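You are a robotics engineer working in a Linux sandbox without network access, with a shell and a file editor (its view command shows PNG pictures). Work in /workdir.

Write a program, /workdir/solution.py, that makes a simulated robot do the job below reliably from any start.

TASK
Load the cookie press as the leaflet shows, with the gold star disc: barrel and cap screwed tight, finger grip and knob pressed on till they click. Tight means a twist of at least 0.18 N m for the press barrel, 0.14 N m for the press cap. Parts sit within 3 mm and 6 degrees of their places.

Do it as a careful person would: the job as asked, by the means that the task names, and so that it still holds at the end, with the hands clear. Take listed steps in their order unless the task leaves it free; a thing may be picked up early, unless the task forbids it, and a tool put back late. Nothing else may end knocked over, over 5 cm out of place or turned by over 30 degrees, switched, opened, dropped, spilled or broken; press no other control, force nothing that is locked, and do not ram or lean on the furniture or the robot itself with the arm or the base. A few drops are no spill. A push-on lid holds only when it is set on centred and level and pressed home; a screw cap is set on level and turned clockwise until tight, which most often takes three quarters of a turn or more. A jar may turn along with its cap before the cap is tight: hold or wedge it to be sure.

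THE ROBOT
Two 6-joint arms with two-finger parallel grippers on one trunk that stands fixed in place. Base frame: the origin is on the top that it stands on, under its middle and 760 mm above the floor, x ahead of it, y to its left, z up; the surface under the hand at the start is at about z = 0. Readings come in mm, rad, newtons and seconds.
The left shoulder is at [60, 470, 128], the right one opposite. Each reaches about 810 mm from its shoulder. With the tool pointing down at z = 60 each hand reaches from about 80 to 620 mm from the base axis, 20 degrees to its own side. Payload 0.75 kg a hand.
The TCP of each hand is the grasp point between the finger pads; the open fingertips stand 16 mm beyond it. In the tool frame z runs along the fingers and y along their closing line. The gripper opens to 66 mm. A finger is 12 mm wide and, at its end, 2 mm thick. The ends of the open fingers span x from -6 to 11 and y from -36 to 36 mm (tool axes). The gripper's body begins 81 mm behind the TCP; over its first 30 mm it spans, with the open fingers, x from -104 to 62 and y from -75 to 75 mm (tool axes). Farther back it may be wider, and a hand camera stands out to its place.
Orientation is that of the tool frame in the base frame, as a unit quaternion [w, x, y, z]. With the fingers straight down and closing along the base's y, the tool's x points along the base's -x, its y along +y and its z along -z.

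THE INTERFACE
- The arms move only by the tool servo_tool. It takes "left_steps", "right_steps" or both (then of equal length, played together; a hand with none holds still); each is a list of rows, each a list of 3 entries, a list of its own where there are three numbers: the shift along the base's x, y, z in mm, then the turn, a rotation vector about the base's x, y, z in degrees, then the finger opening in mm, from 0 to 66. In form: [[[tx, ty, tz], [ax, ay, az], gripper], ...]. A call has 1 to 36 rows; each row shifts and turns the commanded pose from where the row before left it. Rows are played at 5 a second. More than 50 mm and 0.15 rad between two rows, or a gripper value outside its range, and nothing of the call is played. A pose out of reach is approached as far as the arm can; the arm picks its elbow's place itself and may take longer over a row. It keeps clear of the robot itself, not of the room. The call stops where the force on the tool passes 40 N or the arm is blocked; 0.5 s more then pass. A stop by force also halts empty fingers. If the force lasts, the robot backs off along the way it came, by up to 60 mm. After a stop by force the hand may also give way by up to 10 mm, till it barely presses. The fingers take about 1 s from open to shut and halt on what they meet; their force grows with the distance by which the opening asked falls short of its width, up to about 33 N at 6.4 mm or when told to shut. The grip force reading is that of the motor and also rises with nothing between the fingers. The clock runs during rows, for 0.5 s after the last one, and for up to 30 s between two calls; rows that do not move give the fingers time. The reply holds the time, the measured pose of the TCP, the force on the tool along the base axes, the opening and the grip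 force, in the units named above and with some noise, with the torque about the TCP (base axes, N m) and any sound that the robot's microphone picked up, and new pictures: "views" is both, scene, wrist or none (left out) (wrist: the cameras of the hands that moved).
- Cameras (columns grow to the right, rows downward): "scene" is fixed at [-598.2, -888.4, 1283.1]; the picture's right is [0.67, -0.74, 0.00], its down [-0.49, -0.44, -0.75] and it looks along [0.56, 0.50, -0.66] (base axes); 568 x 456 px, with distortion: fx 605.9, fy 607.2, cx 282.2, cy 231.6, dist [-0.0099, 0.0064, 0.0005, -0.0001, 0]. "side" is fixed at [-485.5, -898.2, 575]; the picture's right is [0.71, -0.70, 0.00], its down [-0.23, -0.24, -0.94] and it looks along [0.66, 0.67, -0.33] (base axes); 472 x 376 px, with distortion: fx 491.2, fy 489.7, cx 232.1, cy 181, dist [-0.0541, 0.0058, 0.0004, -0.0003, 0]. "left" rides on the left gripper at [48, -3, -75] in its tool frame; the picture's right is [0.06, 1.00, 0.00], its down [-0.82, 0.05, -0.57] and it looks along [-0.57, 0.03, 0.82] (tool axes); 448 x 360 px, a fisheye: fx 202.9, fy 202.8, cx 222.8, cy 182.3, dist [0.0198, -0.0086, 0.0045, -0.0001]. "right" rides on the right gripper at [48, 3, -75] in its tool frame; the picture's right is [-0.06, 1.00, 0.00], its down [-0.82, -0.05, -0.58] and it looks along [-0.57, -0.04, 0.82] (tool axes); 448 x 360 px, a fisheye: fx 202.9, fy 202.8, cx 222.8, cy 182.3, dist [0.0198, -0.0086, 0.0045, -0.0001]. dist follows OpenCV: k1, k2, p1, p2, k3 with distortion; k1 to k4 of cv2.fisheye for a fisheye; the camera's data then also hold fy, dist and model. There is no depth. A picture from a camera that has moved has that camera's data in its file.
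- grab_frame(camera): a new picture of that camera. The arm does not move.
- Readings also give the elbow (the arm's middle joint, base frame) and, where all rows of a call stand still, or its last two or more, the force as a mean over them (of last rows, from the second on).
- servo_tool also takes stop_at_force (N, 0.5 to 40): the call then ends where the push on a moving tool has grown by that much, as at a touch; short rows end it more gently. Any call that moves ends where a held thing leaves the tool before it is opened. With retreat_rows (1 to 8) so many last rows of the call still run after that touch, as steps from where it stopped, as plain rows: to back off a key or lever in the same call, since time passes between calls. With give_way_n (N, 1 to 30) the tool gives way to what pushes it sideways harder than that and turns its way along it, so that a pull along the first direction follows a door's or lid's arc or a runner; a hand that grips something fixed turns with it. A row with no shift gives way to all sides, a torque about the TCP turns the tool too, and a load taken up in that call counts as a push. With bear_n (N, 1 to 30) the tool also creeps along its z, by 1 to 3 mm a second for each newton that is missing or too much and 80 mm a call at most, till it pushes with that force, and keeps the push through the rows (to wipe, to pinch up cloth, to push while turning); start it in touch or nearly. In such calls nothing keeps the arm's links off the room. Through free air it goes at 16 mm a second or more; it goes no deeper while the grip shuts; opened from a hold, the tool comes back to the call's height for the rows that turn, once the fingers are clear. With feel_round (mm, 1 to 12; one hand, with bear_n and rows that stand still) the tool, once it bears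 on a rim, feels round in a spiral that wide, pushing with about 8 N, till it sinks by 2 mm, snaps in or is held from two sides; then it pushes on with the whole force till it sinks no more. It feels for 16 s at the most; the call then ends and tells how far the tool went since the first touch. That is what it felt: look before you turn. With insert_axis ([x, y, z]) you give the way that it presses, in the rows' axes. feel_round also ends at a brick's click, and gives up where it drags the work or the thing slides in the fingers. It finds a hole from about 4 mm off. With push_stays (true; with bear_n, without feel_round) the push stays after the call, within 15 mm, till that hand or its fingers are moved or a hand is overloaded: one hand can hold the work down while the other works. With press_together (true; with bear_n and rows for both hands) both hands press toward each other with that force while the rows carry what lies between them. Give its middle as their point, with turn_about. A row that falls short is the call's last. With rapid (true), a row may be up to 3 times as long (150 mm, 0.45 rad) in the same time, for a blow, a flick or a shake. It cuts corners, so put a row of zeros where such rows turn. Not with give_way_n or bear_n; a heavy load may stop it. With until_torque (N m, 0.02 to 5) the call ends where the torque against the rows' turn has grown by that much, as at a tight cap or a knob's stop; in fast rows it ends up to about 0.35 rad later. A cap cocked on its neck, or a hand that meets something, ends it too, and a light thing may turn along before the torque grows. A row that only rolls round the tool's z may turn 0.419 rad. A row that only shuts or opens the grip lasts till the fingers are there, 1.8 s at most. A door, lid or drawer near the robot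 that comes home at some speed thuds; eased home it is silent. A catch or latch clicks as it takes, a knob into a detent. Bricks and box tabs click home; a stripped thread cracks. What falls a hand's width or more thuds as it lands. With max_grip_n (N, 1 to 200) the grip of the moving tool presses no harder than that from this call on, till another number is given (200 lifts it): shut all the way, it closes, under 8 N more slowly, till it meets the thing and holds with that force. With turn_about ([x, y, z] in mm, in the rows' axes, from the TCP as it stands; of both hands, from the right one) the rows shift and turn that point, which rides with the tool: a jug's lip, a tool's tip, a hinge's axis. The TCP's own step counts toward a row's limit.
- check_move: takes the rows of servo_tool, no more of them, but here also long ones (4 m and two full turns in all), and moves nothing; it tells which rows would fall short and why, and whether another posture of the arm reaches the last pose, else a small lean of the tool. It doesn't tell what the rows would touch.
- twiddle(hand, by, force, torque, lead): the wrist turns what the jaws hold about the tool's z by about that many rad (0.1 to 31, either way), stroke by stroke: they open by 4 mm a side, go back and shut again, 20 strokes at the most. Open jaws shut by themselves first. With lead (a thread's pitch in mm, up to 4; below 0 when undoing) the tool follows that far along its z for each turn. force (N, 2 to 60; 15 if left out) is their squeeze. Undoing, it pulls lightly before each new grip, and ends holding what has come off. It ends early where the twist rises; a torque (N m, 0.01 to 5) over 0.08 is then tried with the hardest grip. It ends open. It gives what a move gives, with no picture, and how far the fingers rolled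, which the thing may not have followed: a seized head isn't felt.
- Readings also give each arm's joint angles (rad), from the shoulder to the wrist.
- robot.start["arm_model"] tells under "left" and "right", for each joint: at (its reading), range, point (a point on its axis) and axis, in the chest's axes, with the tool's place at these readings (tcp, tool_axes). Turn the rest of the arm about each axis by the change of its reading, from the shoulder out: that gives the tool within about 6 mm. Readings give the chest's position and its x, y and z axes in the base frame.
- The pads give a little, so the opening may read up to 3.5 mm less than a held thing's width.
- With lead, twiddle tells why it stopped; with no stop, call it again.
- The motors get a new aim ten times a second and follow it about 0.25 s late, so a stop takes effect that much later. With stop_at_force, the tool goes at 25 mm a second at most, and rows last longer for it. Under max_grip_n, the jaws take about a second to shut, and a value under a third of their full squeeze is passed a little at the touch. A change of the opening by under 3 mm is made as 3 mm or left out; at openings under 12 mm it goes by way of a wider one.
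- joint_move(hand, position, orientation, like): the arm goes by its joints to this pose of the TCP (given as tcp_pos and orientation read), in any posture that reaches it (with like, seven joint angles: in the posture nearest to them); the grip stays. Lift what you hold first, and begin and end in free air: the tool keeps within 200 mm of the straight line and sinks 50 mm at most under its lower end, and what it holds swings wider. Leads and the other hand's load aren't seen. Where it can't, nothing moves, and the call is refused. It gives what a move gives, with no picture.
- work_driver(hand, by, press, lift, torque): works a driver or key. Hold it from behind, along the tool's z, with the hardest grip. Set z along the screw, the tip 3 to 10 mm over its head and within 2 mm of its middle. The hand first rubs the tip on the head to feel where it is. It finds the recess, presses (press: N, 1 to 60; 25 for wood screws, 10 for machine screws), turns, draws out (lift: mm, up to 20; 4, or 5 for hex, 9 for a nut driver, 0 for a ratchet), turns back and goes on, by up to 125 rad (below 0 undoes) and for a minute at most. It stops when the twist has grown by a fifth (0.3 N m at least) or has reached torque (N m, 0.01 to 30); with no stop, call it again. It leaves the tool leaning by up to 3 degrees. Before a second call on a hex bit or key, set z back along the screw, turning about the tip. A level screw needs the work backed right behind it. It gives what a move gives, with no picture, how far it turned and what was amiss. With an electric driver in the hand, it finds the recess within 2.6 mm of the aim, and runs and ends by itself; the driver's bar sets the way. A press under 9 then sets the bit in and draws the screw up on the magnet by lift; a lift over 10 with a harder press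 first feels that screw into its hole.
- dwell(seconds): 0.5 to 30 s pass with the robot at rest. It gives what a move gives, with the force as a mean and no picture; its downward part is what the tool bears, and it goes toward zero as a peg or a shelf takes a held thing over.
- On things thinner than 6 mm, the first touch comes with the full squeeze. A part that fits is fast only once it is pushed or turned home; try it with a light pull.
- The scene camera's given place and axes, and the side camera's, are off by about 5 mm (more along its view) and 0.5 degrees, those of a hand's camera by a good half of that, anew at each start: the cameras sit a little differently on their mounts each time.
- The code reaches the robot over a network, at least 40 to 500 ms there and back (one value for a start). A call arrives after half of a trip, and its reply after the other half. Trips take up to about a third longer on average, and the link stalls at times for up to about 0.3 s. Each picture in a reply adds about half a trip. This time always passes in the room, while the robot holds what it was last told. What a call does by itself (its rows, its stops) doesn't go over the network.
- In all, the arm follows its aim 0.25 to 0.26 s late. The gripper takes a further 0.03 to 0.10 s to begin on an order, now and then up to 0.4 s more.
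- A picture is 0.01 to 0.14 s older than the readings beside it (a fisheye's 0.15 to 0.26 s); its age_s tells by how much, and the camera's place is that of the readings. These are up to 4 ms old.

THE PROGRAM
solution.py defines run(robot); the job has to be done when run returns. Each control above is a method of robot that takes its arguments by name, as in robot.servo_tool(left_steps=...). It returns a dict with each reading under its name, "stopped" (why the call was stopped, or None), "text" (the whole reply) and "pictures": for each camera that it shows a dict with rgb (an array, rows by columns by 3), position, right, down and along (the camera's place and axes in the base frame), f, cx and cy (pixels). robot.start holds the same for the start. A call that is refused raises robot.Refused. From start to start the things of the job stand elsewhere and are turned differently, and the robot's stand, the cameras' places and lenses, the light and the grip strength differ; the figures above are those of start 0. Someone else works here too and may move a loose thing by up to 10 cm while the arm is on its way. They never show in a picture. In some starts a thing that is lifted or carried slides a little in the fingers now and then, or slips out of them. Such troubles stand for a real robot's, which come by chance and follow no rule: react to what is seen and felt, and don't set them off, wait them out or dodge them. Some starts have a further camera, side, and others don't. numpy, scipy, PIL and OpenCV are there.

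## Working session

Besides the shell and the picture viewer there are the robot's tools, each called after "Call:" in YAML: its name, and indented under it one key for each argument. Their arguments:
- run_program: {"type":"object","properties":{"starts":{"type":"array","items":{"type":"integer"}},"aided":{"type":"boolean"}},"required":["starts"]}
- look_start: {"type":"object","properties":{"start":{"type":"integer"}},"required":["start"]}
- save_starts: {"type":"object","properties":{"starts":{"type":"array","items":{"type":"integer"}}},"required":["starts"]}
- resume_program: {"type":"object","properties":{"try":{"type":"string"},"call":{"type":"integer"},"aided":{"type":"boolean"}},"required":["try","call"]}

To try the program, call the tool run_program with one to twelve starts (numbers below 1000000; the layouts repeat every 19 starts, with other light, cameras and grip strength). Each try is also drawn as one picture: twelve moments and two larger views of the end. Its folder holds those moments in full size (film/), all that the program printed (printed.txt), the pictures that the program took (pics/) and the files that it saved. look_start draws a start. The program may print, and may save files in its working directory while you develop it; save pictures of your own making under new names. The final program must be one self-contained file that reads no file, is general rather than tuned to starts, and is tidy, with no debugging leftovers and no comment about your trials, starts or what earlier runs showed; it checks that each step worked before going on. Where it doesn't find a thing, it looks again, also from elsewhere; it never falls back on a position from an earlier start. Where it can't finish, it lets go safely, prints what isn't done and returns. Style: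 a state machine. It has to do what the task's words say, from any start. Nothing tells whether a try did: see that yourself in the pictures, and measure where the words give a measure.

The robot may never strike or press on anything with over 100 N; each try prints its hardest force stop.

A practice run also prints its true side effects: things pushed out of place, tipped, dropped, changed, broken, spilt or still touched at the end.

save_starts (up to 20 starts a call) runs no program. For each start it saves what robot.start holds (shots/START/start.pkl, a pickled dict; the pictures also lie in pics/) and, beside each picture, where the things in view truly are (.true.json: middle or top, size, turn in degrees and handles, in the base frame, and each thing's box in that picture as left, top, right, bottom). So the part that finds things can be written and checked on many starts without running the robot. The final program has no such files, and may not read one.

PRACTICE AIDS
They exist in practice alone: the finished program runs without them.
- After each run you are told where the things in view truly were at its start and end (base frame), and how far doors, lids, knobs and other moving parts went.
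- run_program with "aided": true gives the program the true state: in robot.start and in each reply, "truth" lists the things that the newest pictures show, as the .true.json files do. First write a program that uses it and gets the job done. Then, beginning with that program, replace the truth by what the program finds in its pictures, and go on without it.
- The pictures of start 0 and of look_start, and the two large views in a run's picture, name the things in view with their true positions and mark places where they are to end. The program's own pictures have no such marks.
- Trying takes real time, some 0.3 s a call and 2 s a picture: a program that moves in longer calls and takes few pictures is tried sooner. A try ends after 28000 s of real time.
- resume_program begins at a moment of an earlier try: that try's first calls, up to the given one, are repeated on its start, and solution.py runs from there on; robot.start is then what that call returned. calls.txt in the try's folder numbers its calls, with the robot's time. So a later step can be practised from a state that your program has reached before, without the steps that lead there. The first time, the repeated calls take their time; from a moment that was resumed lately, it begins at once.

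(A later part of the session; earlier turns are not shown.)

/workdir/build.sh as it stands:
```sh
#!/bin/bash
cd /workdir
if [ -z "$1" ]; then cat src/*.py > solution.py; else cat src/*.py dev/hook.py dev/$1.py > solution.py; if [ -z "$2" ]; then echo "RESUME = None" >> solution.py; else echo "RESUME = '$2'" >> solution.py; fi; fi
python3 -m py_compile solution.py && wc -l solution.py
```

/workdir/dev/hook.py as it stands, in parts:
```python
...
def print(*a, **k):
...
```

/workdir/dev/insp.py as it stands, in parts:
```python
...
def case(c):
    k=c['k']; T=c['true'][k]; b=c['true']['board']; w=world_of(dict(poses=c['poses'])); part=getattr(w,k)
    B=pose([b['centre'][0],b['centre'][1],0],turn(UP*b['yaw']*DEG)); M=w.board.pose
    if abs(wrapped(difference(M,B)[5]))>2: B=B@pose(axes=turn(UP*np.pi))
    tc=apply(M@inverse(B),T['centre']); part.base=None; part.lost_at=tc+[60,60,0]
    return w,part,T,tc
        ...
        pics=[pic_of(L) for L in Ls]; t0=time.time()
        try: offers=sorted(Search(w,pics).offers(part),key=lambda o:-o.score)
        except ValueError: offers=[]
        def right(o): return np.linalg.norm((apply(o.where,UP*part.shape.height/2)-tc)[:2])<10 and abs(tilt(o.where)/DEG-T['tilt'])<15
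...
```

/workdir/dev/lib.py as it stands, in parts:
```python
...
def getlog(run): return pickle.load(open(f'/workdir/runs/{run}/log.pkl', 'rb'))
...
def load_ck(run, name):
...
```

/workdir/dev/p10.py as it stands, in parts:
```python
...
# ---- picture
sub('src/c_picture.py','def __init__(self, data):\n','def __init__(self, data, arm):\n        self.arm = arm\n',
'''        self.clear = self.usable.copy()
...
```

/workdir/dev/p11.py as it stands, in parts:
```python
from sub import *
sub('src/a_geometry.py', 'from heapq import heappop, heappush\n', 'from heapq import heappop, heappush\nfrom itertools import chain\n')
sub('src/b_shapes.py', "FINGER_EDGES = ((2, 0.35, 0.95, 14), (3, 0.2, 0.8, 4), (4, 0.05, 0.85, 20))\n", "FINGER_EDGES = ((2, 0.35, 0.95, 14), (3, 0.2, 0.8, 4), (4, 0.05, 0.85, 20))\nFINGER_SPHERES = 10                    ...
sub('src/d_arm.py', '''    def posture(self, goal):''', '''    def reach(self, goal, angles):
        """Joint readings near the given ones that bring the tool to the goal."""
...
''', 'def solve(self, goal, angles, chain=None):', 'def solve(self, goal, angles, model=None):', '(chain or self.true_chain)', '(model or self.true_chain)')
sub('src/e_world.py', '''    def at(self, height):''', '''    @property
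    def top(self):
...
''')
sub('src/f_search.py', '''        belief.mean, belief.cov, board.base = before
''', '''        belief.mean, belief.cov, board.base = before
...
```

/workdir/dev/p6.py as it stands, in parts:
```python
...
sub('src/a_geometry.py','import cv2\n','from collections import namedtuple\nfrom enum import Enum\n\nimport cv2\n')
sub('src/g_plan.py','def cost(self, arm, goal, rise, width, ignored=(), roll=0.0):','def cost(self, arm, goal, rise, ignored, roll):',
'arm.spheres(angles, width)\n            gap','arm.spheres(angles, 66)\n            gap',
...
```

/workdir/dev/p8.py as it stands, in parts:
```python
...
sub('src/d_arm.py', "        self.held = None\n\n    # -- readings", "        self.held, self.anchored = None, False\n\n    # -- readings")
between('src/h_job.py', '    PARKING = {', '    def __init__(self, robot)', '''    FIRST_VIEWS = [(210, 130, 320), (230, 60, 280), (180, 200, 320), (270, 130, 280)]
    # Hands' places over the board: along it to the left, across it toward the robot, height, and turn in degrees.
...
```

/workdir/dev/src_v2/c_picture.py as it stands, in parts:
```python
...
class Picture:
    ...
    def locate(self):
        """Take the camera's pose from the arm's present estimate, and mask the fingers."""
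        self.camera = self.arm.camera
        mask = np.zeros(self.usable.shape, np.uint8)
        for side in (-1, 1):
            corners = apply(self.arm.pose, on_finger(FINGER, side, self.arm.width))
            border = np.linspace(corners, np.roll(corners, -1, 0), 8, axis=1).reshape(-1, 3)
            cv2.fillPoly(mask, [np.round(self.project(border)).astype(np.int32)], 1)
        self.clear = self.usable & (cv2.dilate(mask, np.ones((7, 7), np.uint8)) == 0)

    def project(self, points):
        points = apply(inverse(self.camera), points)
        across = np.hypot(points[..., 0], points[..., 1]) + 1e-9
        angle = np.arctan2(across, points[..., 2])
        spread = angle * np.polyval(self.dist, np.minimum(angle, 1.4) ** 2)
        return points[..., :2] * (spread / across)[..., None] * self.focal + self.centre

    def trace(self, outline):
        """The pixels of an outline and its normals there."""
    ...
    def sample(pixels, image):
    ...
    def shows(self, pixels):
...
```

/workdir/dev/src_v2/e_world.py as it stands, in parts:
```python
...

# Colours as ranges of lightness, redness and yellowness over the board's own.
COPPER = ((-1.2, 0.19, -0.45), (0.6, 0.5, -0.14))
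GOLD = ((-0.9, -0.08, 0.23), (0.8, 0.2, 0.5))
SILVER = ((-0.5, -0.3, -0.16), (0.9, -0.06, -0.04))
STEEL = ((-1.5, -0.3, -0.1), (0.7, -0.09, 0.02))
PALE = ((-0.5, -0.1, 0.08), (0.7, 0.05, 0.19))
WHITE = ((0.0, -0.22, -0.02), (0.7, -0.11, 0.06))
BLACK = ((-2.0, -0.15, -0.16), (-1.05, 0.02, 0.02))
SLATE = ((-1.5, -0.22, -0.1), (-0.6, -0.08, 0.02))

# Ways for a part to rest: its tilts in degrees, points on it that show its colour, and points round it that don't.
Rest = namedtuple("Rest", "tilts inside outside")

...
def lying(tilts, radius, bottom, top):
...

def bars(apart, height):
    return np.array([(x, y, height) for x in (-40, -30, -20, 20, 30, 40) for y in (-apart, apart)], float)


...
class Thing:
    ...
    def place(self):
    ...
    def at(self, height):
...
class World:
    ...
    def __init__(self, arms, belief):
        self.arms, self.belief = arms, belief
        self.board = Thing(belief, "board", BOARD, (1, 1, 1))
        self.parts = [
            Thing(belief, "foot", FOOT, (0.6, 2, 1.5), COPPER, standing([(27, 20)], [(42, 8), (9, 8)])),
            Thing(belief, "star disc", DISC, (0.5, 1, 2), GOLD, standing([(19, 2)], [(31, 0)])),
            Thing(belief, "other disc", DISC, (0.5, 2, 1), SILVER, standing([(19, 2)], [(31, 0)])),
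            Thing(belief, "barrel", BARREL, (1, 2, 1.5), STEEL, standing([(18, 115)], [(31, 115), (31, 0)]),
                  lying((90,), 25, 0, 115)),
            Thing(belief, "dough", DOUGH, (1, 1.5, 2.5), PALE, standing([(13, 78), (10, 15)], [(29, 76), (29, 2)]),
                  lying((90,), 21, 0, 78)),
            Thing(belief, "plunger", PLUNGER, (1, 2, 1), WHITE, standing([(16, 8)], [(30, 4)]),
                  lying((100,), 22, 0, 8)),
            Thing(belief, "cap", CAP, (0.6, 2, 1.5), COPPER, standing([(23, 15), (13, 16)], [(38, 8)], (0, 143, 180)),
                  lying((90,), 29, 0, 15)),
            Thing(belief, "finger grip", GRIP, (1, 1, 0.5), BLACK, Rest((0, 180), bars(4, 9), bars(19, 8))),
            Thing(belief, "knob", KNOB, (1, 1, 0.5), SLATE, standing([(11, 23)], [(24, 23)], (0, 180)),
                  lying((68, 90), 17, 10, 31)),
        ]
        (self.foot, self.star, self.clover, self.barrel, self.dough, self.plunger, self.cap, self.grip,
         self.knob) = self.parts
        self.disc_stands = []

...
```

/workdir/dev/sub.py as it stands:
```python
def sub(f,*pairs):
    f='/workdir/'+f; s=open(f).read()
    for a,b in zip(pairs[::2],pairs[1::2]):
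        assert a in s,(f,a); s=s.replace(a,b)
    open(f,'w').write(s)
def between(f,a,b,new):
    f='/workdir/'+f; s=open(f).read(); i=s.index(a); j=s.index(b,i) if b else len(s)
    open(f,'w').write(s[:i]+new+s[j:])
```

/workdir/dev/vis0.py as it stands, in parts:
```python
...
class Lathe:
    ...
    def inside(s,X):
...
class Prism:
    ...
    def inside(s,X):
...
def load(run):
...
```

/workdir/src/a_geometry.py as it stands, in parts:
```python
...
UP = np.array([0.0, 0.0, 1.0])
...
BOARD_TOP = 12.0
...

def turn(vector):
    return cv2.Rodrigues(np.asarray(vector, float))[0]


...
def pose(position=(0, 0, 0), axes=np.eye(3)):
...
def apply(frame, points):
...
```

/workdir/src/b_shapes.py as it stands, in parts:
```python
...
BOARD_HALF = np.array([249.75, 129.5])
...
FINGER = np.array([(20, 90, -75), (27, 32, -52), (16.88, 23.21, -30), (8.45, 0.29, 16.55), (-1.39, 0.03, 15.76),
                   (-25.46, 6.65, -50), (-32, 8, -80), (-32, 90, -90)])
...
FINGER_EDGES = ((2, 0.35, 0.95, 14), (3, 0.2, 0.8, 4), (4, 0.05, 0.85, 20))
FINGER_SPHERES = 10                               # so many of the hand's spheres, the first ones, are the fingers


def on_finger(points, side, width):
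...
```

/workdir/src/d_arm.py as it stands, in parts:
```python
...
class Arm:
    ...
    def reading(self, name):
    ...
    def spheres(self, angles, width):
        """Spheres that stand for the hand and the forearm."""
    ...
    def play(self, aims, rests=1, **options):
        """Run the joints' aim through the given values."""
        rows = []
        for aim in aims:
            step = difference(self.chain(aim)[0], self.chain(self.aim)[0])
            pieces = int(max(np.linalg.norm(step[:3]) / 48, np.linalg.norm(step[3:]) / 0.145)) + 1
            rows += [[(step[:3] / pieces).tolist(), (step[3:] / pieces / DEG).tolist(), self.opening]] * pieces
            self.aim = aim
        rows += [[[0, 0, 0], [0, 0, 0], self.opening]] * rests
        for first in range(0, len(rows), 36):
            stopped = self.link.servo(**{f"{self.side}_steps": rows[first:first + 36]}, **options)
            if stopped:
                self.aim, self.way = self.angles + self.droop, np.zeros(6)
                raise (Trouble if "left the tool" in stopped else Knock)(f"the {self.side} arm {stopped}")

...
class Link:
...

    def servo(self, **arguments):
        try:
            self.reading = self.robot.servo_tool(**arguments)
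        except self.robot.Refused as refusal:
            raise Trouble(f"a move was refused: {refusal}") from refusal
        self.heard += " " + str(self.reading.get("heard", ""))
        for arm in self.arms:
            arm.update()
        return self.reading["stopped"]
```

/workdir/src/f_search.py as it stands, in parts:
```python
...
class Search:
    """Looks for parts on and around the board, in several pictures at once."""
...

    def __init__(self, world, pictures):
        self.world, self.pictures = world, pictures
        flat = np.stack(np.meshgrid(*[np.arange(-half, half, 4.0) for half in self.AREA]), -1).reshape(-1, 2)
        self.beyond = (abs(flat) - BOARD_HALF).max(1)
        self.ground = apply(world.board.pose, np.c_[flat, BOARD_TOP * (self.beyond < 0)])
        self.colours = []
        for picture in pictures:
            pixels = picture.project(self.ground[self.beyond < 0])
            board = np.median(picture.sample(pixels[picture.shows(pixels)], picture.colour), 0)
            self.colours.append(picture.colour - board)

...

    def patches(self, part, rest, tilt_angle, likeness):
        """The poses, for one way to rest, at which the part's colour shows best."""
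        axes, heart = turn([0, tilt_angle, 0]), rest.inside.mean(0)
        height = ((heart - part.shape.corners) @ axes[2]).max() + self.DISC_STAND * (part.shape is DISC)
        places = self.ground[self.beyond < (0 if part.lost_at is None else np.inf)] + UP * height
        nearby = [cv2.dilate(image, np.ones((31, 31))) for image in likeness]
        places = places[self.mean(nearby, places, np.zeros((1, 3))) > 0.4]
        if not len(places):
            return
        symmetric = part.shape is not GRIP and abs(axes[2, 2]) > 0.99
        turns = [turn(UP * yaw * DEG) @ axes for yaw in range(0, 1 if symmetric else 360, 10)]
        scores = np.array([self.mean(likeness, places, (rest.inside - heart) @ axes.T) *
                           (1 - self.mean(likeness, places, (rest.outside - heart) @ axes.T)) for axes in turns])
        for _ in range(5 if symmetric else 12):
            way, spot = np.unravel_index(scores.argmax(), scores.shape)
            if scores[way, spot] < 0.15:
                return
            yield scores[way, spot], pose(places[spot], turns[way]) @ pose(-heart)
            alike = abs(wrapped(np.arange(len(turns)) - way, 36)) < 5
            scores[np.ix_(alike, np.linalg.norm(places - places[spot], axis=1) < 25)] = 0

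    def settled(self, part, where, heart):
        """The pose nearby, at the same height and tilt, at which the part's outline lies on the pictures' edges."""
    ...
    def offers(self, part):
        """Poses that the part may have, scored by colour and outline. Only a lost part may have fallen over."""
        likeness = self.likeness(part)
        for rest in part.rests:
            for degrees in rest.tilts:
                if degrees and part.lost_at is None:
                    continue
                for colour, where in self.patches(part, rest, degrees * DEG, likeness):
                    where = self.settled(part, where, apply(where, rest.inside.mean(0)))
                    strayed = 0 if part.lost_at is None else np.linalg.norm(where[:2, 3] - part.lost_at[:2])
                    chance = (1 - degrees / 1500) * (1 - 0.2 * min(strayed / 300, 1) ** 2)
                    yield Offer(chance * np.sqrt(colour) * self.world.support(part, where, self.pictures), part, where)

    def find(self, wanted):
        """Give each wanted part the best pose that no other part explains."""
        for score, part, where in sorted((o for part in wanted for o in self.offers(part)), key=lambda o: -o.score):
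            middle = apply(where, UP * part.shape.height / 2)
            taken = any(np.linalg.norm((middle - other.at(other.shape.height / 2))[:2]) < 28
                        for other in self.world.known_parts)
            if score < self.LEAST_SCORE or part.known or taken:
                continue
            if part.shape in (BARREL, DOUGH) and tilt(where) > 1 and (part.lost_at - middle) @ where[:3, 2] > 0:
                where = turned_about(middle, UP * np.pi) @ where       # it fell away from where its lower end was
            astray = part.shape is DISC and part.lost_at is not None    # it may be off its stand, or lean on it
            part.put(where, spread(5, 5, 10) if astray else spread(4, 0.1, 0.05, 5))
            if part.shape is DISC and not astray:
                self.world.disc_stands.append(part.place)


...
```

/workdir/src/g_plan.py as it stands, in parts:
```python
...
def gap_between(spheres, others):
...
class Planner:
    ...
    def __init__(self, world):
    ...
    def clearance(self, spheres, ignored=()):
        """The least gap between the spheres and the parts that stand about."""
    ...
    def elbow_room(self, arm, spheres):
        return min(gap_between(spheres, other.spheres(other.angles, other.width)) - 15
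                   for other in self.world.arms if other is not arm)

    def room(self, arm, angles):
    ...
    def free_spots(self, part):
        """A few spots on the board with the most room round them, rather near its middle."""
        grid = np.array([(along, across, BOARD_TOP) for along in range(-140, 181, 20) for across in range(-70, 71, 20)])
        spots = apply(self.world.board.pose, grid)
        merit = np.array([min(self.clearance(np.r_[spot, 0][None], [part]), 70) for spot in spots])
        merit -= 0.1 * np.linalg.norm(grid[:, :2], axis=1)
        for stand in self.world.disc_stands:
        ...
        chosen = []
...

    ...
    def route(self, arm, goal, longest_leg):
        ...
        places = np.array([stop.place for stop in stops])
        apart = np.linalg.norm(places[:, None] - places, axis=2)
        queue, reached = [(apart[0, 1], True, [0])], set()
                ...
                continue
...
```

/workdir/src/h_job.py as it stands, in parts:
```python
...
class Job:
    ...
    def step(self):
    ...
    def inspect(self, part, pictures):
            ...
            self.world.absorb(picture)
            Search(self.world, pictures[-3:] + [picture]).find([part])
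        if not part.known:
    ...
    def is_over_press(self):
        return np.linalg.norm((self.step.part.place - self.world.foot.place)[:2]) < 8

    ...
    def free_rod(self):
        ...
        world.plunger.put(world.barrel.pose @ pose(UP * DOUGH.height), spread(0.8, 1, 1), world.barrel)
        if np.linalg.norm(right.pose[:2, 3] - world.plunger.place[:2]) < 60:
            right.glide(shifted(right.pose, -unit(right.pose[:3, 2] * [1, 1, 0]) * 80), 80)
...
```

```bash
cd /workdir/dev; export OMP_NUM_THREADS=1; python3 -c "
import cv2,numpy as np
a=cv2.imread('/workdir/shots/0/pics/000_scene.png'); b=cv2.imread('/workdir/shots/0/pics/000_side.png')
a=cv2.resize(a,None,fx=1.4,fy=1.4); b=cv2.resize(b,(int(b.shape[1]*a.shape[0]/b.shape[0]),a.shape[0])); cv2.imwrite('/workdir/v/a.png',np.hstack([a,b]))"
cat > t38.py <<'EOF'
from lib import *
for c in '851_RECOVER 855_SURVEY 907_RECOVER 911_FINISH'.split():
    J,st,T=load_ck('023_start76',c); print(c,J.right.droop*100)
log=getlog('023_start76')
for i in (850,852,853,854,906,908,909,910,911): n,k,r=log[i]; s=k.get('right_steps'); print(i,s and np.sum([x[0] for x in s],0),r['right_tcp_pos'],r['right_ft_force'],r['time'],[k for k in r if not k.startswith(('left','right_','chest'))])
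EOF
python3 t38.py
```

```text
851_RECOVER [ 12.07  32.46 -44.77  -5.08  19.27 -15.39]
855_SURVEY [26.86 -5.76 16.11 -9.69 -3.66 -1.41]
907_RECOVER [ 26.44  11.29  -0.65   7.71 -28.68 -16.08]
911_FINISH [ 24.18 -17.81  30.82  -3.29 -24.78  -4.36]
850 [-284.76  364.01 -161.74] [40.1, -86.9, 107.9] [0.9, -5.4, -1.3] 1329.0 ['stopped', 'text', 'time', 'right hand out of reach, approached as far as the arm can', "right joints allow a turn about the tool's z of", 'truth']
852 [0 0 0] [40.2, -86.9, 107.9] [0.4, -4.5, -1.3] 1330.8 ['stopped', 'text', 'time', "right joints allow a turn about the tool's z of", 'truth']
853 [  3.49  -7.64 107.91] [42.6, -90.3, 206.2] [-0.3, 1.8, -2.9] 1332.8 ['stopped', 'text', 'time', "right joints allow a turn about the tool's z of", 'truth']
854 [0 0 0] [42.8, -90.6, 206.9] [-0.1, 0.6, -2.5] 1334.3 ['stopped', 'text', 'time', "right joints allow a turn about the tool's z of", 'truth']
906 [-199.76  220.15 -103.4 ] [77.1, -191.8, 126.2] [-1.4, -4.5, 1.0] 1491.9 ['stopped', 'text', 'time', "right joints allow a turn about the tool's z of", 'truth']
908 [0 0 0] [77.1, -191.8, 126.2] [-1.6, -2.9, 0.4] 1493.5 ['stopped', 'text', 'time', "right joints allow a turn about the tool's z of", 'truth']
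909 [-7.06  8.35 94.85] [72.3, -179.3, 215.5] [0.6, -0.1, -1.9] 1495.5 ['stopped', 'text', 'time', "right joints allow a turn about the tool's z of", 'truth']
910 [0 0 0] [72.0, -179.3, 215.7] [0.4, 0.4, -2.5] 1496.9 ['stopped', 'text', 'time', "right joints allow a turn about the tool's z of", 'truth']
911 [ 289.61 -169.55   42.09] [356.1, -347.2, 261.4] [-3.5, -1.7, -1.1] 1501.3 ['stopped', 'text', 'time', "right joints allow a turn about the tool's z of", 'truth']
```

View /workdir/v/a.png

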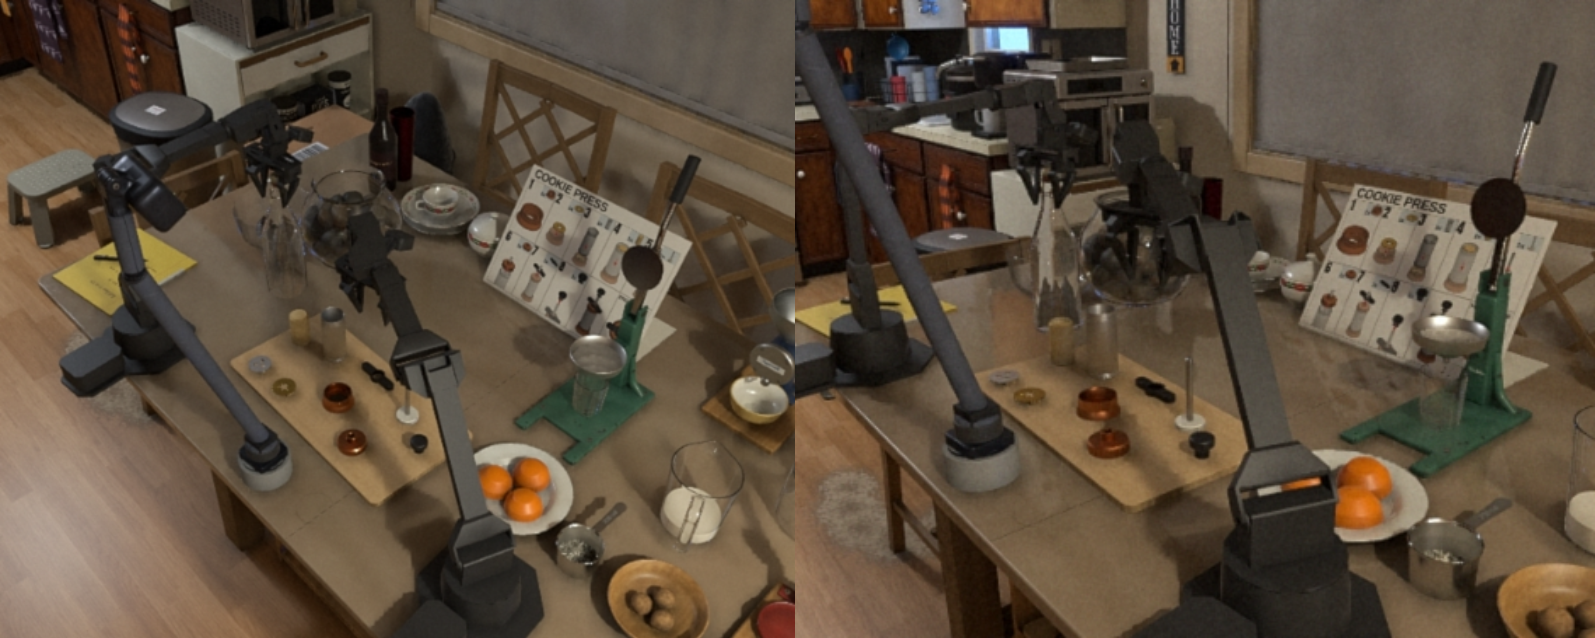

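```bash
cd /workdir/dev; export OMP_NUM_THREADS=1; python3 -c "
import json,numpy as np
def ray(n,u):
    d=json.load(open(f'/workdir/shots/0/pics/000_{n}.json')); v=np.array(d['along'])+np.array(d['right'])*(u[0]-d['cx'])/d['f']+np.array(d['down'])*(u[1]-d['cy'])/d['f']; return np.array(d['position']),v/np.linalg.norm(v)
s=638/376
for a,b in (((267,472),(982,472)),((258,437),(975,408)),((170,308),(850,150))):
    (p,v),(q,w)=ray('scene',np.array(a)/1.4),ray('side',(np.array(b)-[795,0])/s)
    t=np.linalg.lstsq(np.c_[v,-w],q-p,rcond=None)[0]; print((p+v*t[0]).round(),(q+w*t[1]).round(), 'on z=5',(p+v*(5-p[2])/v[2]).round(), 'r',26/1.4*t[0]/606)
"
```

```text
[  7. -11.  -2.] [ 1. -9. -3.] on z=5 [  3. -16.   5.] r 51.15259081874851
[ 9.  4. 85.] [ 7.  5. 85.] on z=5 [50. 64.  5.] r 49.418943837310884
[-82.  52. 429.] [-91.  55. 427.] on z=5 [175. 519.   5.] r 42.01971680916134
```

```bash
cd /workdir/dev; export OMP_NUM_THREADS=1; cat > /tmp/ed.py <<'EOF'
import sys; sys.path.insert(0,'/workdir/dev')
from sub import *
sub('src/d_arm.py','''    def servo(self, **arguments):
        try:''','''    def servo(self, **arguments):
        """Play rows. Returns why they ended short of their goal, if they did."""
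        try:''','''        return self.reading["stopped"]''','''        return self.reading["stopped"] or ("fell short" if "out of reach" in self.reading["text"] else None)''',
'''                raise (Trouble if "left the tool" in stopped else Knock)(f"the {self.side} arm {stopped}")''',
'''                kind = Knock if "force" in stopped or "blocked" in stopped else Trouble
                raise kind(f"the {self.side} arm {stopped}")''')
sub('src/b_shapes.py','''are the fingers
''','''are the fingers
TRUNK = np.array([(0, 0, 30, 50), (0, 0, 80, 35), (-10, 0, 130, 25), (-25, 0, 180, 25)])      # as spheres
''')
sub('src/g_plan.py','''        return min(gap_between(spheres, other.spheres(other.angles, other.width)) - 15
                   for other in self.world.arms if other is not arm)
''','''        """The least gap between an arm's spheres and the rest of the robot."""
        others = [other.spheres(other.angles, other.width) for other in self.world.arms if other is not arm]
        return gap_between(spheres, np.vstack(others + [TRUNK])) - 15
''',
'''        merit = np.array([min(self.clearance(np.r_[spot, 0][None], [part]), 70) for spot in spots])
''','''        needs = np.array([(0, 0, 0, 0), (0, 0, 130, 40)])
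        merit = np.array([min(self.clearance(needs + np.r_[spot, 0], [part]), 70) for spot in spots])
''')
between('src/e_world.py','# Colours as','\n# Ways for','''# Colours as ranges of lightness, redness and yellowness over the board's own.
COPPER = [((-1.2, 0.19, -0.45), (0.6, 0.5, -0.14))]
GOLD = [((-0.9, -0.08, 0.23), (0.8, 0.2, 0.5))]
SILVER = [((-0.5, -0.3, -0.16), (0.9, -0.06, -0.04))]
STEEL = [((-1.5, -0.3, -0.1), (0.7, -0.09, 0.02))]
PALE = [((-0.5, -0.1, 0.08), (0.7, 0.05, 0.19))]
WHITE = [((0.0, -0.22, -0.02), (0.7, -0.11, 0.06))]
BLACK = [((-2.0, -0.15, -0.16), (-1.05, 0.02, 0.02))]
SLATE = [((-1.5, -0.22, -0.1), (-0.6, -0.08, 0.02))] + BLACK
''')
sub('src/e_world.py','lying((68, 90), 17, 10, 31)','lying((68, 100), 17, 10, 31)')
sub('src/c_picture.py','''        mask = np.zeros(self.usable.shape, np.uint8)
        for side in (-1, 1):
            corners = apply(self.arm.pose, on_finger(FINGER, side, self.arm.width))
            border = np.linspace(corners, np.roll(corners, -1, 0), 8, axis=1).reshape(-1, 3)
            cv2.fillPoly(mask, [np.round(self.project(border)).astype(np.int32)], 1)
        self.clear = self.usable & (cv2.dilate(mask, np.ones((7, 7), np.uint8)) == 0)
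''','''        mask = np.zeros(self.usable.shape, np.uint8)
        for side in (-1, 1):
            corners = apply(self.arm.pose, on_finger(FINGER, side, self.arm.width))
            border = np.linspace(corners, np.roll(corners, -1, 0), 8, axis=1).reshape(-1, 3)
            cv2.fillPoly(mask, [np.round(self.project(border)).astype(np.int32)], 1)
        self.clear = self.usable & (cv2.dilate(mask, np.ones((7, 7), np.uint8)) == 0)

    def clear_of(self, parts):
        """A mask of the pixels that show neither the fingers nor any of these parts."""
        mask = self.clear.astype(np.float32)
        for part in parts:
            pixels = self.project(apply(part.pose, part.shape.corners))
            cv2.fillConvexPoly(mask, cv2.convexHull(np.round(pixels).astype(np.int32)), 0)
        return mask
''')
between('src/f_search.py','    def __init__(self, world, pictures):','    def patches','''    def __init__(self, world, pictures, farthest=np.inf):
        """A lost part is looked for no farther than this from where it was."""
        self.world, self.pictures, self.farthest = world, pictures, farthest
        flat = np.stack(np.meshgrid(*[np.arange(-half, half, 4.0) for half in self.AREA]), -1).reshape(-1, 2)
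        self.on_board = np.all(abs(flat) < BOARD_HALF, axis=1)
        self.ground = apply(world.board.pose, np.c_[flat, BOARD_TOP * self.on_board])
        self.masks = [picture.clear_of(world.known_parts) for picture in pictures]
        self.colours, board = [], 0.0
        for picture in pictures:
            pixels = picture.project(self.ground[self.on_board])
            if picture.shows(pixels).sum() > 500:
                board = np.median(picture.sample(pixels[picture.shows(pixels)], picture.colour), 0)
            self.colours.append(picture.colour - board)

    def likeness(self, part):
        """For each picture, how much each pixel is of the part's colour."""
        misfits = [[np.square((image - np.clip(image, *ends)) / self.SOFTNESS).sum(-1) for ends in part.colour]
                   for image in self.colours]
        return np.exp(-0.5 * np.min(misfits, axis=1)).astype(np.float32)

    def mean(self, images, places, probes):
        """The mean of the images over the probes round each place, as far as they are in view."""
        total, count = 0.0, 0.0
        for picture, image, mask in zip(self.pictures, images, self.masks):
            pixels = picture.project(places[:, None] + probes)
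            shown = picture.sample(pixels, mask)
            total, count = total + (picture.sample(pixels, image) * shown).sum(1), count + shown.sum(1)
        return total / np.maximum(count, 1.3 * len(probes))

''')
sub('src/f_search.py','''        places = self.ground[self.beyond < (0 if part.lost_at is None else np.inf)] + UP * height
''','''        strays = part.lost_at is not None
        possible = np.linalg.norm((self.ground - part.lost_at)[:, :2], axis=1) < self.farthest if strays else self.on_board
        places = self.ground[possible] + UP * height
''')
sub('src/f_search.py','''        strays = part.lost_at is not None
        possible = np.linalg.norm((self.ground - part.lost_at)[:, :2], axis=1) < self.farthest if strays else self.on_board
''','''        possible = self.on_board if part.lost_at is None else apart(self.ground, part.lost_at) < self.farthest
''','np.linalg.norm(where[:2, 3] - part.lost_at[:2])','apart(where[:3, 3], part.lost_at)',
'''            taken = any(np.linalg.norm((middle - other.at(other.shape.height / 2))[:2]) < 28
                        for other in self.world.known_parts)
''','''            taken = any(apart(middle, other.at(other.shape.height / 2)) < 28 for other in self.world.known_parts)
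''')
sub('src/a_geometry.py','''def turn(vector):''','''def apart(places, other):
    """Distance as seen from above."""
    return np.linalg.norm((places - other)[..., :2], axis=-1)


def turn(vector):''')
sub('src/e_world.py','def bars(apart, height):','def bars(aside, height):','for y in (-apart, apart)','for y in (-aside, aside)')
s=open('/workdir/src/g_plan.py').read().replace('apart = np','lengths = np').replace('apart[','lengths['); open('/workdir/src/g_plan.py','w').write(s)
sub('src/h_job.py','np.linalg.norm((self.step.part.place - self.world.foot.place)[:2])','apart(self.step.part.place, self.world.foot.place)',
'np.linalg.norm(right.pose[:2, 3] - world.plunger.place[:2])','apart(right.pose[:3, 3], world.plunger.place)',
'pictures[-3:] + [picture]).find','pictures[-3:] + [picture], 30 + part.shape.height).find')
EOF
python3 /tmp/ed.py; cd /workdir; ./build.sh;  awk 'length>120{print FILENAME": "FNR": "length}' src/*.py; cd dev; (timeout 570 python3 insp.py 0 2 > /tmp/i0.txt &); timeout 570 python3 insp.py 1 2 > /tmp/i1.txt; sleep 15; sort -n /tmp/i0.txt /tmp/i1.txt | grep "knob\|XX\|grip"
```

```text
1971 solution.py
4 76 649 grip t0    0.74(s0.83/0.87 t0 d0) vs 0.56(s0.69/0.66 t180 d0) 4s
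5 76 754 knob t67    0.65(s0.72/0.65 t68 d0) vs 0.51(s0.58/0.51 t100 d2) 5s
6 76 768 knob t67    0.56(s0.62/0.51 t68 d2) vs 0.51(s0.59/0.47 t100 d6) 5s
7 76 782 knob t67    0.58(s0.70/0.62 t68 d2) vs 0.46(s0.53/0.45 t100 d4) 5s
8 76 796 knob t67    0.57(s0.66/0.61 t68 d1) vs 0.49(s0.56/0.50 t100 d8) 6s
9 76 846 knob t67    0.76(s0.95/0.96 t68 d0) vs 0.50(s0.56/0.46 t100 d0) 6s
10 76 866 knob t67    0.78(s0.96/0.96 t68 d0) vs 0.48(s0.56/0.48 t100 d6) 5s
11 76 901 knob t180    0.74(s0.91/0.91 t180 d1) vs 0.56(s0.65/0.36 t68 d2) 6s
14 78 659 knob t180    0.77(s0.93/0.91 t180 d1) vs 0.60(s0.69/0.44 t68 d1) 6s
15 78 680 knob t180    0.75(s0.90/0.89 t180 d0) vs 0.66(s0.71/0.43 t0 d4) 6s
16 78 737 knob t67    0.83(s0.96/0.95 t68 d0) vs 0.59(s0.64/0.46 t0 d4) 6s
17 78 752 knob t67    0.84(s0.95/0.97 t68 d0) vs 0.60(s0.70/0.50 t100 d2) 6s
18 78 766 knob t67    0.85(s0.96/0.96 t68 d0) vs 0.61(s0.67/0.56 t0 d4) 6s
19 78 780 knob t67    0.85(s0.96/0.96 t68 d0) vs 0.62(s0.68/0.55 t0 d3) 6s
24 80 631 grip t0    0.78(s0.80/0.73 t0 d0) vs 0.61(s0.72/0.62 t180 d0) 4s
25 80 744 knob t67    0.81(s0.93/0.94 t68 d0) vs 0.73(s0.82/0.76 t100 d1) 7s
26 80 799 knob t0    0.96(s0.98/0.99 t0 d1) vs 0.60(s0.66/0.48 t68 d3) 7s
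29 82 621 knob t100 XX 0.46(s0.53/0.39 t100 d4) vs 0.51(s0.59/0.39 t68 d3) 6s
30 82 677 knob t0    0.95(s0.97/0.96 t0 d1) vs 0.54(s0.59/0.48 t100 d1) 6s
35 83 632 grip t0    0.59(s0.79/0.74 t0 d1) vs 0.44(s0.66/0.70 t180 d1) 4s
36 83 775 knob t100    0.84(s0.99/0.99 t100 d0) vs 0.66(s0.76/0.52 t68 d1) 8s
37 83 826 knob t0    0.87(s0.95/0.98 t0 d1) vs 0.69(s0.79/0.61 t68 d10) 8s
38 83 872 knob t0    0.87(s0.96/0.96 t0 d0) vs 0.59(s0.70/0.39 t68 d8) 8s
42 84 633 knob t0    0.80(s0.86/0.84 t0 d0) vs 0.64(s0.73/0.52 t68 d6) 7s
45 86 654 knob t68    0.79(s0.87/0.83 t68 d0) vs 0.60(s0.67/0.55 t100 d6) 7s
46 86 687 knob t68    0.70(s0.80/0.82 t68 d0) vs 0.53(s0.58/0.57 t100 d1) 6s
47 86 738 knob t0    0.87(s0.90/0.84 t0 d0) vs 0.59(s0.70/0.60 t180 d5) 7s
48 86 757 knob t0    0.84(s0.91/0.92 t0 d0) vs 0.68(s0.78/0.66 t68 d7) 7s
52 87 579 grip t0    0.75(s0.79/0.78 t0 d1) vs 0.56(s0.68/0.69 t180 d1) 5s
53 87 700 knob t68    0.77(s0.91/0.86 t68 d0) vs 0.68(s0.81/0.78 t100 d1) 8s
54 87 785 knob t100    0.84(s0.97/0.95 t100 d0) vs 0.64(s0.71/0.55 t68 d2) 8s
55 87 834 knob t100    0.82(s0.97/0.99 t100 d1) vs 0.61(s0.72/0.61 t68 d5) 8s
56 87 885 knob t0    0.92(s0.99/0.98 t0 d1) vs 0.62(s0.70/0.60 t100 d1) 8s
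57 87 932 knob t0    0.90(s0.99/0.98 t0 d1) vs 0.61(s0.71/0.58 t100 d1) 8s
59 89 487 grip t0    0.76(s0.78/0.84 t0 d0) vs 0.46(s0.53/0.43 t180 d0) 5s
60 89 596 knob t0    0.76(s0.86/0.82 t0 d0) vs 0.59(s0.66/0.58 t68 d3) 6s
62 90 368 cap t0 XX none vs 0.43(s0.57/0.00 t0 d77) 4s
64 90 639 knob t67    0.73(s0.89/0.81 t68 d0) vs 0.46(s0.61/0.30 t100 d3) 7s
67 92 623 knob t0    0.83(s0.92/0.92 t0 d1) vs 0.65(s0.74/0.55 t68 d7) 7s
69 93 514 grip t0    0.73(s0.78/0.82 t0 d0) vs 0.56(s0.67/0.65 t180 d0) 5s
70 93 627 knob t0    0.81(s0.95/0.97 t0 d0) vs 0.57(s0.72/0.52 t68 d7) 7s
```

```bash
cd /workdir/dev; export OMP_NUM_THREADS=1; cat > /tmp/ed.py <<'EOF'
import sys; sys.path.insert(0,'/workdir/dev')
from sub import *
sub('dev/insp.py','tc+[60,60,0]','tc+[10,10,0]','Search(w,pics)','Search(w,pics,30+part.shape.height)')
sub('src/f_search.py','''                    where = self.settled(part, where, apply(where, rest.inside.mean(0)))
''','''                    for _ in range(2):
                        where = self.settled(part, where, apply(where, rest.inside.mean(0)))
                        support = self.world.support(part, where, self.pictures)
                        if not 0.4 < support < 0.85:
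                            break
''','np.sqrt(colour) * self.world.support(part, where, self.pictures), part','np.sqrt(colour) * support, part','- way, 36)) < 5','- way, 36)) < 4')
EOF
python3 /tmp/ed.py; export K=knob; (timeout 570 python3 insp.py 0 2 > /tmp/i0.txt &); timeout 570 python3 insp.py 1 2 > /tmp/i1.txt; sleep 8; sort -n /tmp/i0.txt /tmp/i1.txt
```

```text
5 76 754 knob t67    0.85(s0.93/0.95 t68 d1) vs 0.53(s0.59/0.52 t100 d2) 3s
6 76 768 knob t67    0.75(s0.91/0.91 t68 d1) vs 0.51(s0.58/0.45 t100 d7) 3s
7 76 782 knob t67    0.56(s0.62/0.58 t68 d1) vs 0.52(s0.63/0.57 t100 d5) 3s
8 76 796 knob t67    0.87(s0.95/0.95 t68 d1) vs 0.49(s0.55/0.48 t100 d2) 3s
9 76 846 knob t67    0.84(s0.92/0.92 t68 d0) vs 0.51(s0.57/0.48 t100 d0) 4s
10 76 866 knob t67    0.87(s0.95/0.94 t68 d0) vs 0.49(s0.55/0.48 t100 d1) 4s
11 76 901 knob t180    0.75(s0.91/0.91 t180 d1) vs 0.57(s0.65/0.53 t68 d1) 4s
14 78 659 knob t180    0.78(s0.93/0.91 t180 d1) vs 0.61(s0.65/0.44 t68 d2) 4s
15 78 680 knob t180    0.77(s0.90/0.89 t180 d0) vs 0.67(s0.70/0.43 t0 d4) 4s
16 78 737 knob t67    0.86(s0.96/0.94 t68 d0) vs 0.63(s0.68/0.51 t0 d3) 3s
17 78 752 knob t67    0.85(s0.95/0.97 t68 d0) vs 0.60(s0.69/0.48 t100 d2) 4s
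18 78 766 knob t67    0.87(s0.96/0.96 t68 d0) vs 0.63(s0.67/0.56 t0 d4) 4s
19 78 780 knob t67    0.86(s0.96/0.96 t68 d0) vs 0.64(s0.68/0.49 t0 d3) 4s
25 80 744 knob t67    0.83(s0.92/0.91 t68 d0) vs 0.75(s0.83/0.76 t100 d1) 4s
26 80 799 knob t0    0.98(s0.98/0.99 t0 d1) vs 0.64(s0.70/0.51 t100 d1) 4s
29 82 621 knob t100    0.60(s0.70/0.63 t100 d3) vs 0.54(s0.61/0.43 t68 d4) 4s
30 82 677 knob t0    0.97(s0.97/0.96 t0 d1) vs 0.60(s0.65/0.49 t100 d2) 4s
36 83 775 knob t100    0.85(s0.99/0.99 t100 d0) vs 0.66(s0.75/0.49 t68 d1) 3s
37 83 826 knob t0    0.89(s0.95/0.98 t0 d1) vs 0.71(s0.81/0.65 t68 d10) 4s
38 83 872 knob t0    0.88(s0.96/0.96 t0 d0) vs 0.61(s0.71/0.47 t100 d1) 4s
42 84 633 knob t0    0.81(s0.86/0.84 t0 d0) vs 0.70(s0.76/0.62 t68 d6) 3s
45 86 654 knob t68    0.80(s0.87/0.83 t68 d0) vs 0.63(s0.67/0.51 t0 d3) 3s
46 86 687 knob t68    0.73(s0.82/0.83 t68 d0) vs 0.54(s0.58/0.58 t100 d1) 3s
47 86 738 knob t0    0.89(s0.90/0.84 t0 d0) vs 0.60(s0.71/0.61 t180 d5) 4s
48 86 757 knob t0    0.85(s0.91/0.92 t0 d0) vs 0.69(s0.75/0.58 t68 d6) 4s
53 87 700 knob t68    0.82(s0.92/0.88 t68 d0) vs 0.74(s0.87/0.88 t100 d1) 4s
54 87 785 knob t100    0.86(s0.97/0.95 t100 d0) vs 0.62(s0.69/0.53 t68 d3) 4s
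55 87 834 knob t100    0.83(s0.97/0.99 t100 d1) vs 0.67(s0.78/0.81 t68 d1) 4s
56 87 885 knob t0    0.93(s0.99/0.98 t0 d1) vs 0.63(s0.70/0.46 t100 d1) 4s
57 87 932 knob t0    0.91(s0.99/0.98 t0 d1) vs 0.63(s0.70/0.45 t100 d1) 4s
60 89 596 knob t0    0.78(s0.86/0.82 t0 d0) vs 0.65(s0.73/0.56 t68 d7) 3s
64 90 639 knob t67    0.78(s0.93/0.87 t68 d0) vs 0.52(s0.66/0.38 t100 d3) 4s
67 92 623 knob t0    0.85(s0.92/0.92 t0 d1) vs 0.63(s0.70/0.47 t68 d7) 4s
70 93 627 knob t0    0.82(s0.95/0.97 t0 d0) vs 0.58(s0.69/0.47 t68 d7) 4s
```

```bash
cd /workdir; ./build.sh; sed -n '/^class Search/,$p' src/f_search.py; cat dev/first.py
```

```text
1975 solution.py
class Search:
    """Looks for parts on and around the board, in several pictures at once."""
    SOFTNESS = np.array([0.15, 0.025, 0.025])
    DISC_STAND = 8.0
    LEAST_SCORE = 0.43
    AREA = BOARD_HALF + 90                             # farther out, the hand would meet other things

    def __init__(self, world, pictures, farthest=np.inf):
        """A lost part is looked for no farther than this from where it was."""
        self.world, self.pictures, self.farthest = world, pictures, farthest
        flat = np.stack(np.meshgrid(*[np.arange(-half, half, 4.0) for half in self.AREA]), -1).reshape(-1, 2)
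        self.on_board = np.all(abs(flat) < BOARD_HALF, axis=1)
        self.ground = apply(world.board.pose, np.c_[flat, BOARD_TOP * self.on_board])
        self.masks = [picture.clear_of(world.known_parts) for picture in pictures]
        self.colours, board = [], 0.0
        for picture in pictures:
            pixels = picture.project(self.ground[self.on_board])
            if picture.shows(pixels).sum() > 500:
                board = np.median(picture.sample(pixels[picture.shows(pixels)], picture.colour), 0)
            self.colours.append(picture.colour - board)

    def likeness(self, part):
        """For each picture, how much each pixel is of the part's colour."""
        misfits = [[np.square((image - np.clip(image, *ends)) / self.SOFTNESS).sum(-1) for ends in part.colour]
                   for image in self.colours]
        return np.exp(-0.5 * np.min(misfits, axis=1)).astype(np.float32)

    def mean(self, images, places, probes):
        """The mean of the images over the probes round each place, as far as they are in view."""
        total, count = 0.0, 0.0
        for picture, image, mask in zip(self.pictures, images, self.masks):
            pixels = picture.project(places[:, None] + probes)
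            shown = picture.sample(pixels, mask)
            total, count = total + (picture.sample(pixels, image) * shown).sum(1), count + shown.sum(1)
        return total / np.maximum(count, 1.3 * len(probes))

    def patches(self, part, rest, tilt_angle, likeness):
        """The poses, for one way to rest, at which the part's colour shows best."""
        axes, heart = turn([0, tilt_angle, 0]), rest.inside.mean(0)
        height = ((heart - part.shape.corners) @ axes[2]).max() + self.DISC_STAND * (part.shape is DISC)
        possible = self.on_board if part.lost_at is None else apart(self.ground, part.lost_at) < self.farthest
        places = self.ground[possible] + UP * height
        nearby = [cv2.dilate(image, np.ones((31, 31))) for image in likeness]
        places = places[self.mean(nearby, places, np.zeros((1, 3))) > 0.4]
        if not len(places):
            return
        symmetric = part.shape is not GRIP and abs(axes[2, 2]) > 0.99
        turns = [turn(UP * yaw * DEG) @ axes for yaw in range(0, 1 if symmetric else 360, 10)]
        scores = np.array([self.mean(likeness, places, (rest.inside - heart) @ axes.T) *
                           (1 - self.mean(likeness, places, (rest.outside - heart) @ axes.T)) for axes in turns])
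        for _ in range(5 if symmetric else 12):
            way, spot = np.unravel_index(scores.argmax(), scores.shape)
            if scores[way, spot] < 0.15:
                return
            yield scores[way, spot], pose(places[spot], turns[way]) @ pose(-heart)
            alike = abs(wrapped(np.arange(len(turns)) - way, 36)) < 4
            scores[np.ix_(alike, np.linalg.norm(places - places[spot], axis=1) < 25)] = 0

    def settled(self, part, where, heart):
        """The pose nearby, at the same height and tilt, at which the part's outline lies on the pictures' edges."""
        cov = np.diag(spread(4, twist=8) ** 2)
        outlines = {picture: self.world.outline_if(part, where, picture) for picture in self.pictures}
        move = turned_about(heart, best_draw(outlines, twists(heart), 1.5 * cov, 200)[3:])
        for widest, reach in ((7, 3), (3, 2.5), (0, 2), (0, 1.5)):
            matches = [Match(picture, placed(move, outline), twists(heart), cov, part.contrast, widest, reach)
                       for picture, outline in outlines.items() if len(outline) >= World.FEWEST_POINTS]
            step = best_step(matches, cov, np.zeros(6))[0]
            move = shifted(turned_about(heart, step[3:]), step[:3]) @ move
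        return move @ where

    def offers(self, part):
        """Poses that the part may have, scored by colour and outline. Only a lost part may have fallen over."""
        likeness = self.likeness(part)
        for rest in part.rests:
            for degrees in rest.tilts:
                if degrees and part.lost_at is None:
                    continue
                for colour, where in self.patches(part, rest, degrees * DEG, likeness):
                    for _ in range(2):
                        where = self.settled(part, where, apply(where, rest.inside.mean(0)))
                        support = self.world.support(part, where, self.pictures)
                        if not 0.4 < support < 0.85:
                            break
                    strayed = 0 if part.lost_at is None else apart(where[:3, 3], part.lost_at)
                    chance = (1 - degrees / 1500) * (1 - 0.2 * min(strayed / 300, 1) ** 2)
                    yield Offer(chance * np.sqrt(colour) * support, part, where)

    def find(self, wanted):
        """Give each wanted part the best pose that no other part explains."""
        for score, part, where in sorted((o for part in wanted for o in self.offers(part)), key=lambda o: -o.score):
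            middle = apply(where, UP * part.shape.height / 2)
            taken = any(apart(middle, other.at(other.shape.height / 2)) < 28 for other in self.world.known_parts)
            if score < self.LEAST_SCORE or part.known or taken:
                continue
            if part.shape in (BARREL, DOUGH) and tilt(where) > 1 and (part.lost_at - middle) @ where[:3, 2] > 0:
                where = turned_about(middle, UP * np.pi) @ where       # it fell away from where its lower end was
            astray = part.shape is DISC and part.lost_at is not None    # it may be off its stand, or lean on it
            part.put(where, spread(5, 5, 10) if astray else spread(4, 0.1, 0.05, 5))
            if part.shape is DISC and not astray:
                self.world.disc_stands.append(part.place)


def take_stock(world, pictures):
    """Search for the loose parts that the pictures don't confirm. Returns which those were."""
    for part in world.known_parts:
        if part.carrier is None and world.support(part, part.pose, pictures) < World.AGREED:
            part.lose()
    unconfirmed = [part for part in world.parts if part.base is None]
    if unconfirmed:
        Search(world, pictures).find(unconfirmed)
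    return unconfirmed


from lib import *
import os
if not os.path.exists('first.pkl'):
    C=[]
    for f in sorted(glob.glob('/workdir/runs/02[12]*/looks.pkl')):
        LK=pickle.load(open(f,'rb')); S=[L for L in LK if L['state']==LK[0]['state'] and L['side']=='left']
        C.append((f.split('/')[-2],S[:3],S[-1]['poses'],len(S)))
    pickle.dump(C,open('first.pkl','wb')); sys.exit()
for run,S,poses,n in pickle.load(open('first.pkl','rb'))[int(sys.argv[1])::2]:
    w=world_of(dict(poses=poses),['board']); pics=[pic_of(L) for L in S]; se=Search(w,pics); out=[]
    for p in w.parts:
        k=KEY[p.name]; O=sorted(se.offers(p),key=lambda o:-o.score); d=lambda o,k=k: np.linalg.norm((o.where-poses[k])[:2,3])
        g=max([o.score for o in O if d(o)<8],default=0); b=max([o.score for o in O if min(d(o,j) for j in poses if j!='board')>28],default=0)
        thief=max([o.score for o in O if d(o)>28 and min(d(o,j) for j in poses if j!='board')<28],default=0)
        out.append('%s %d/%d/%d'%(k[:3],g*100,b*100,thief*100))
    print(run[9:],n,*out,flush=True)
```

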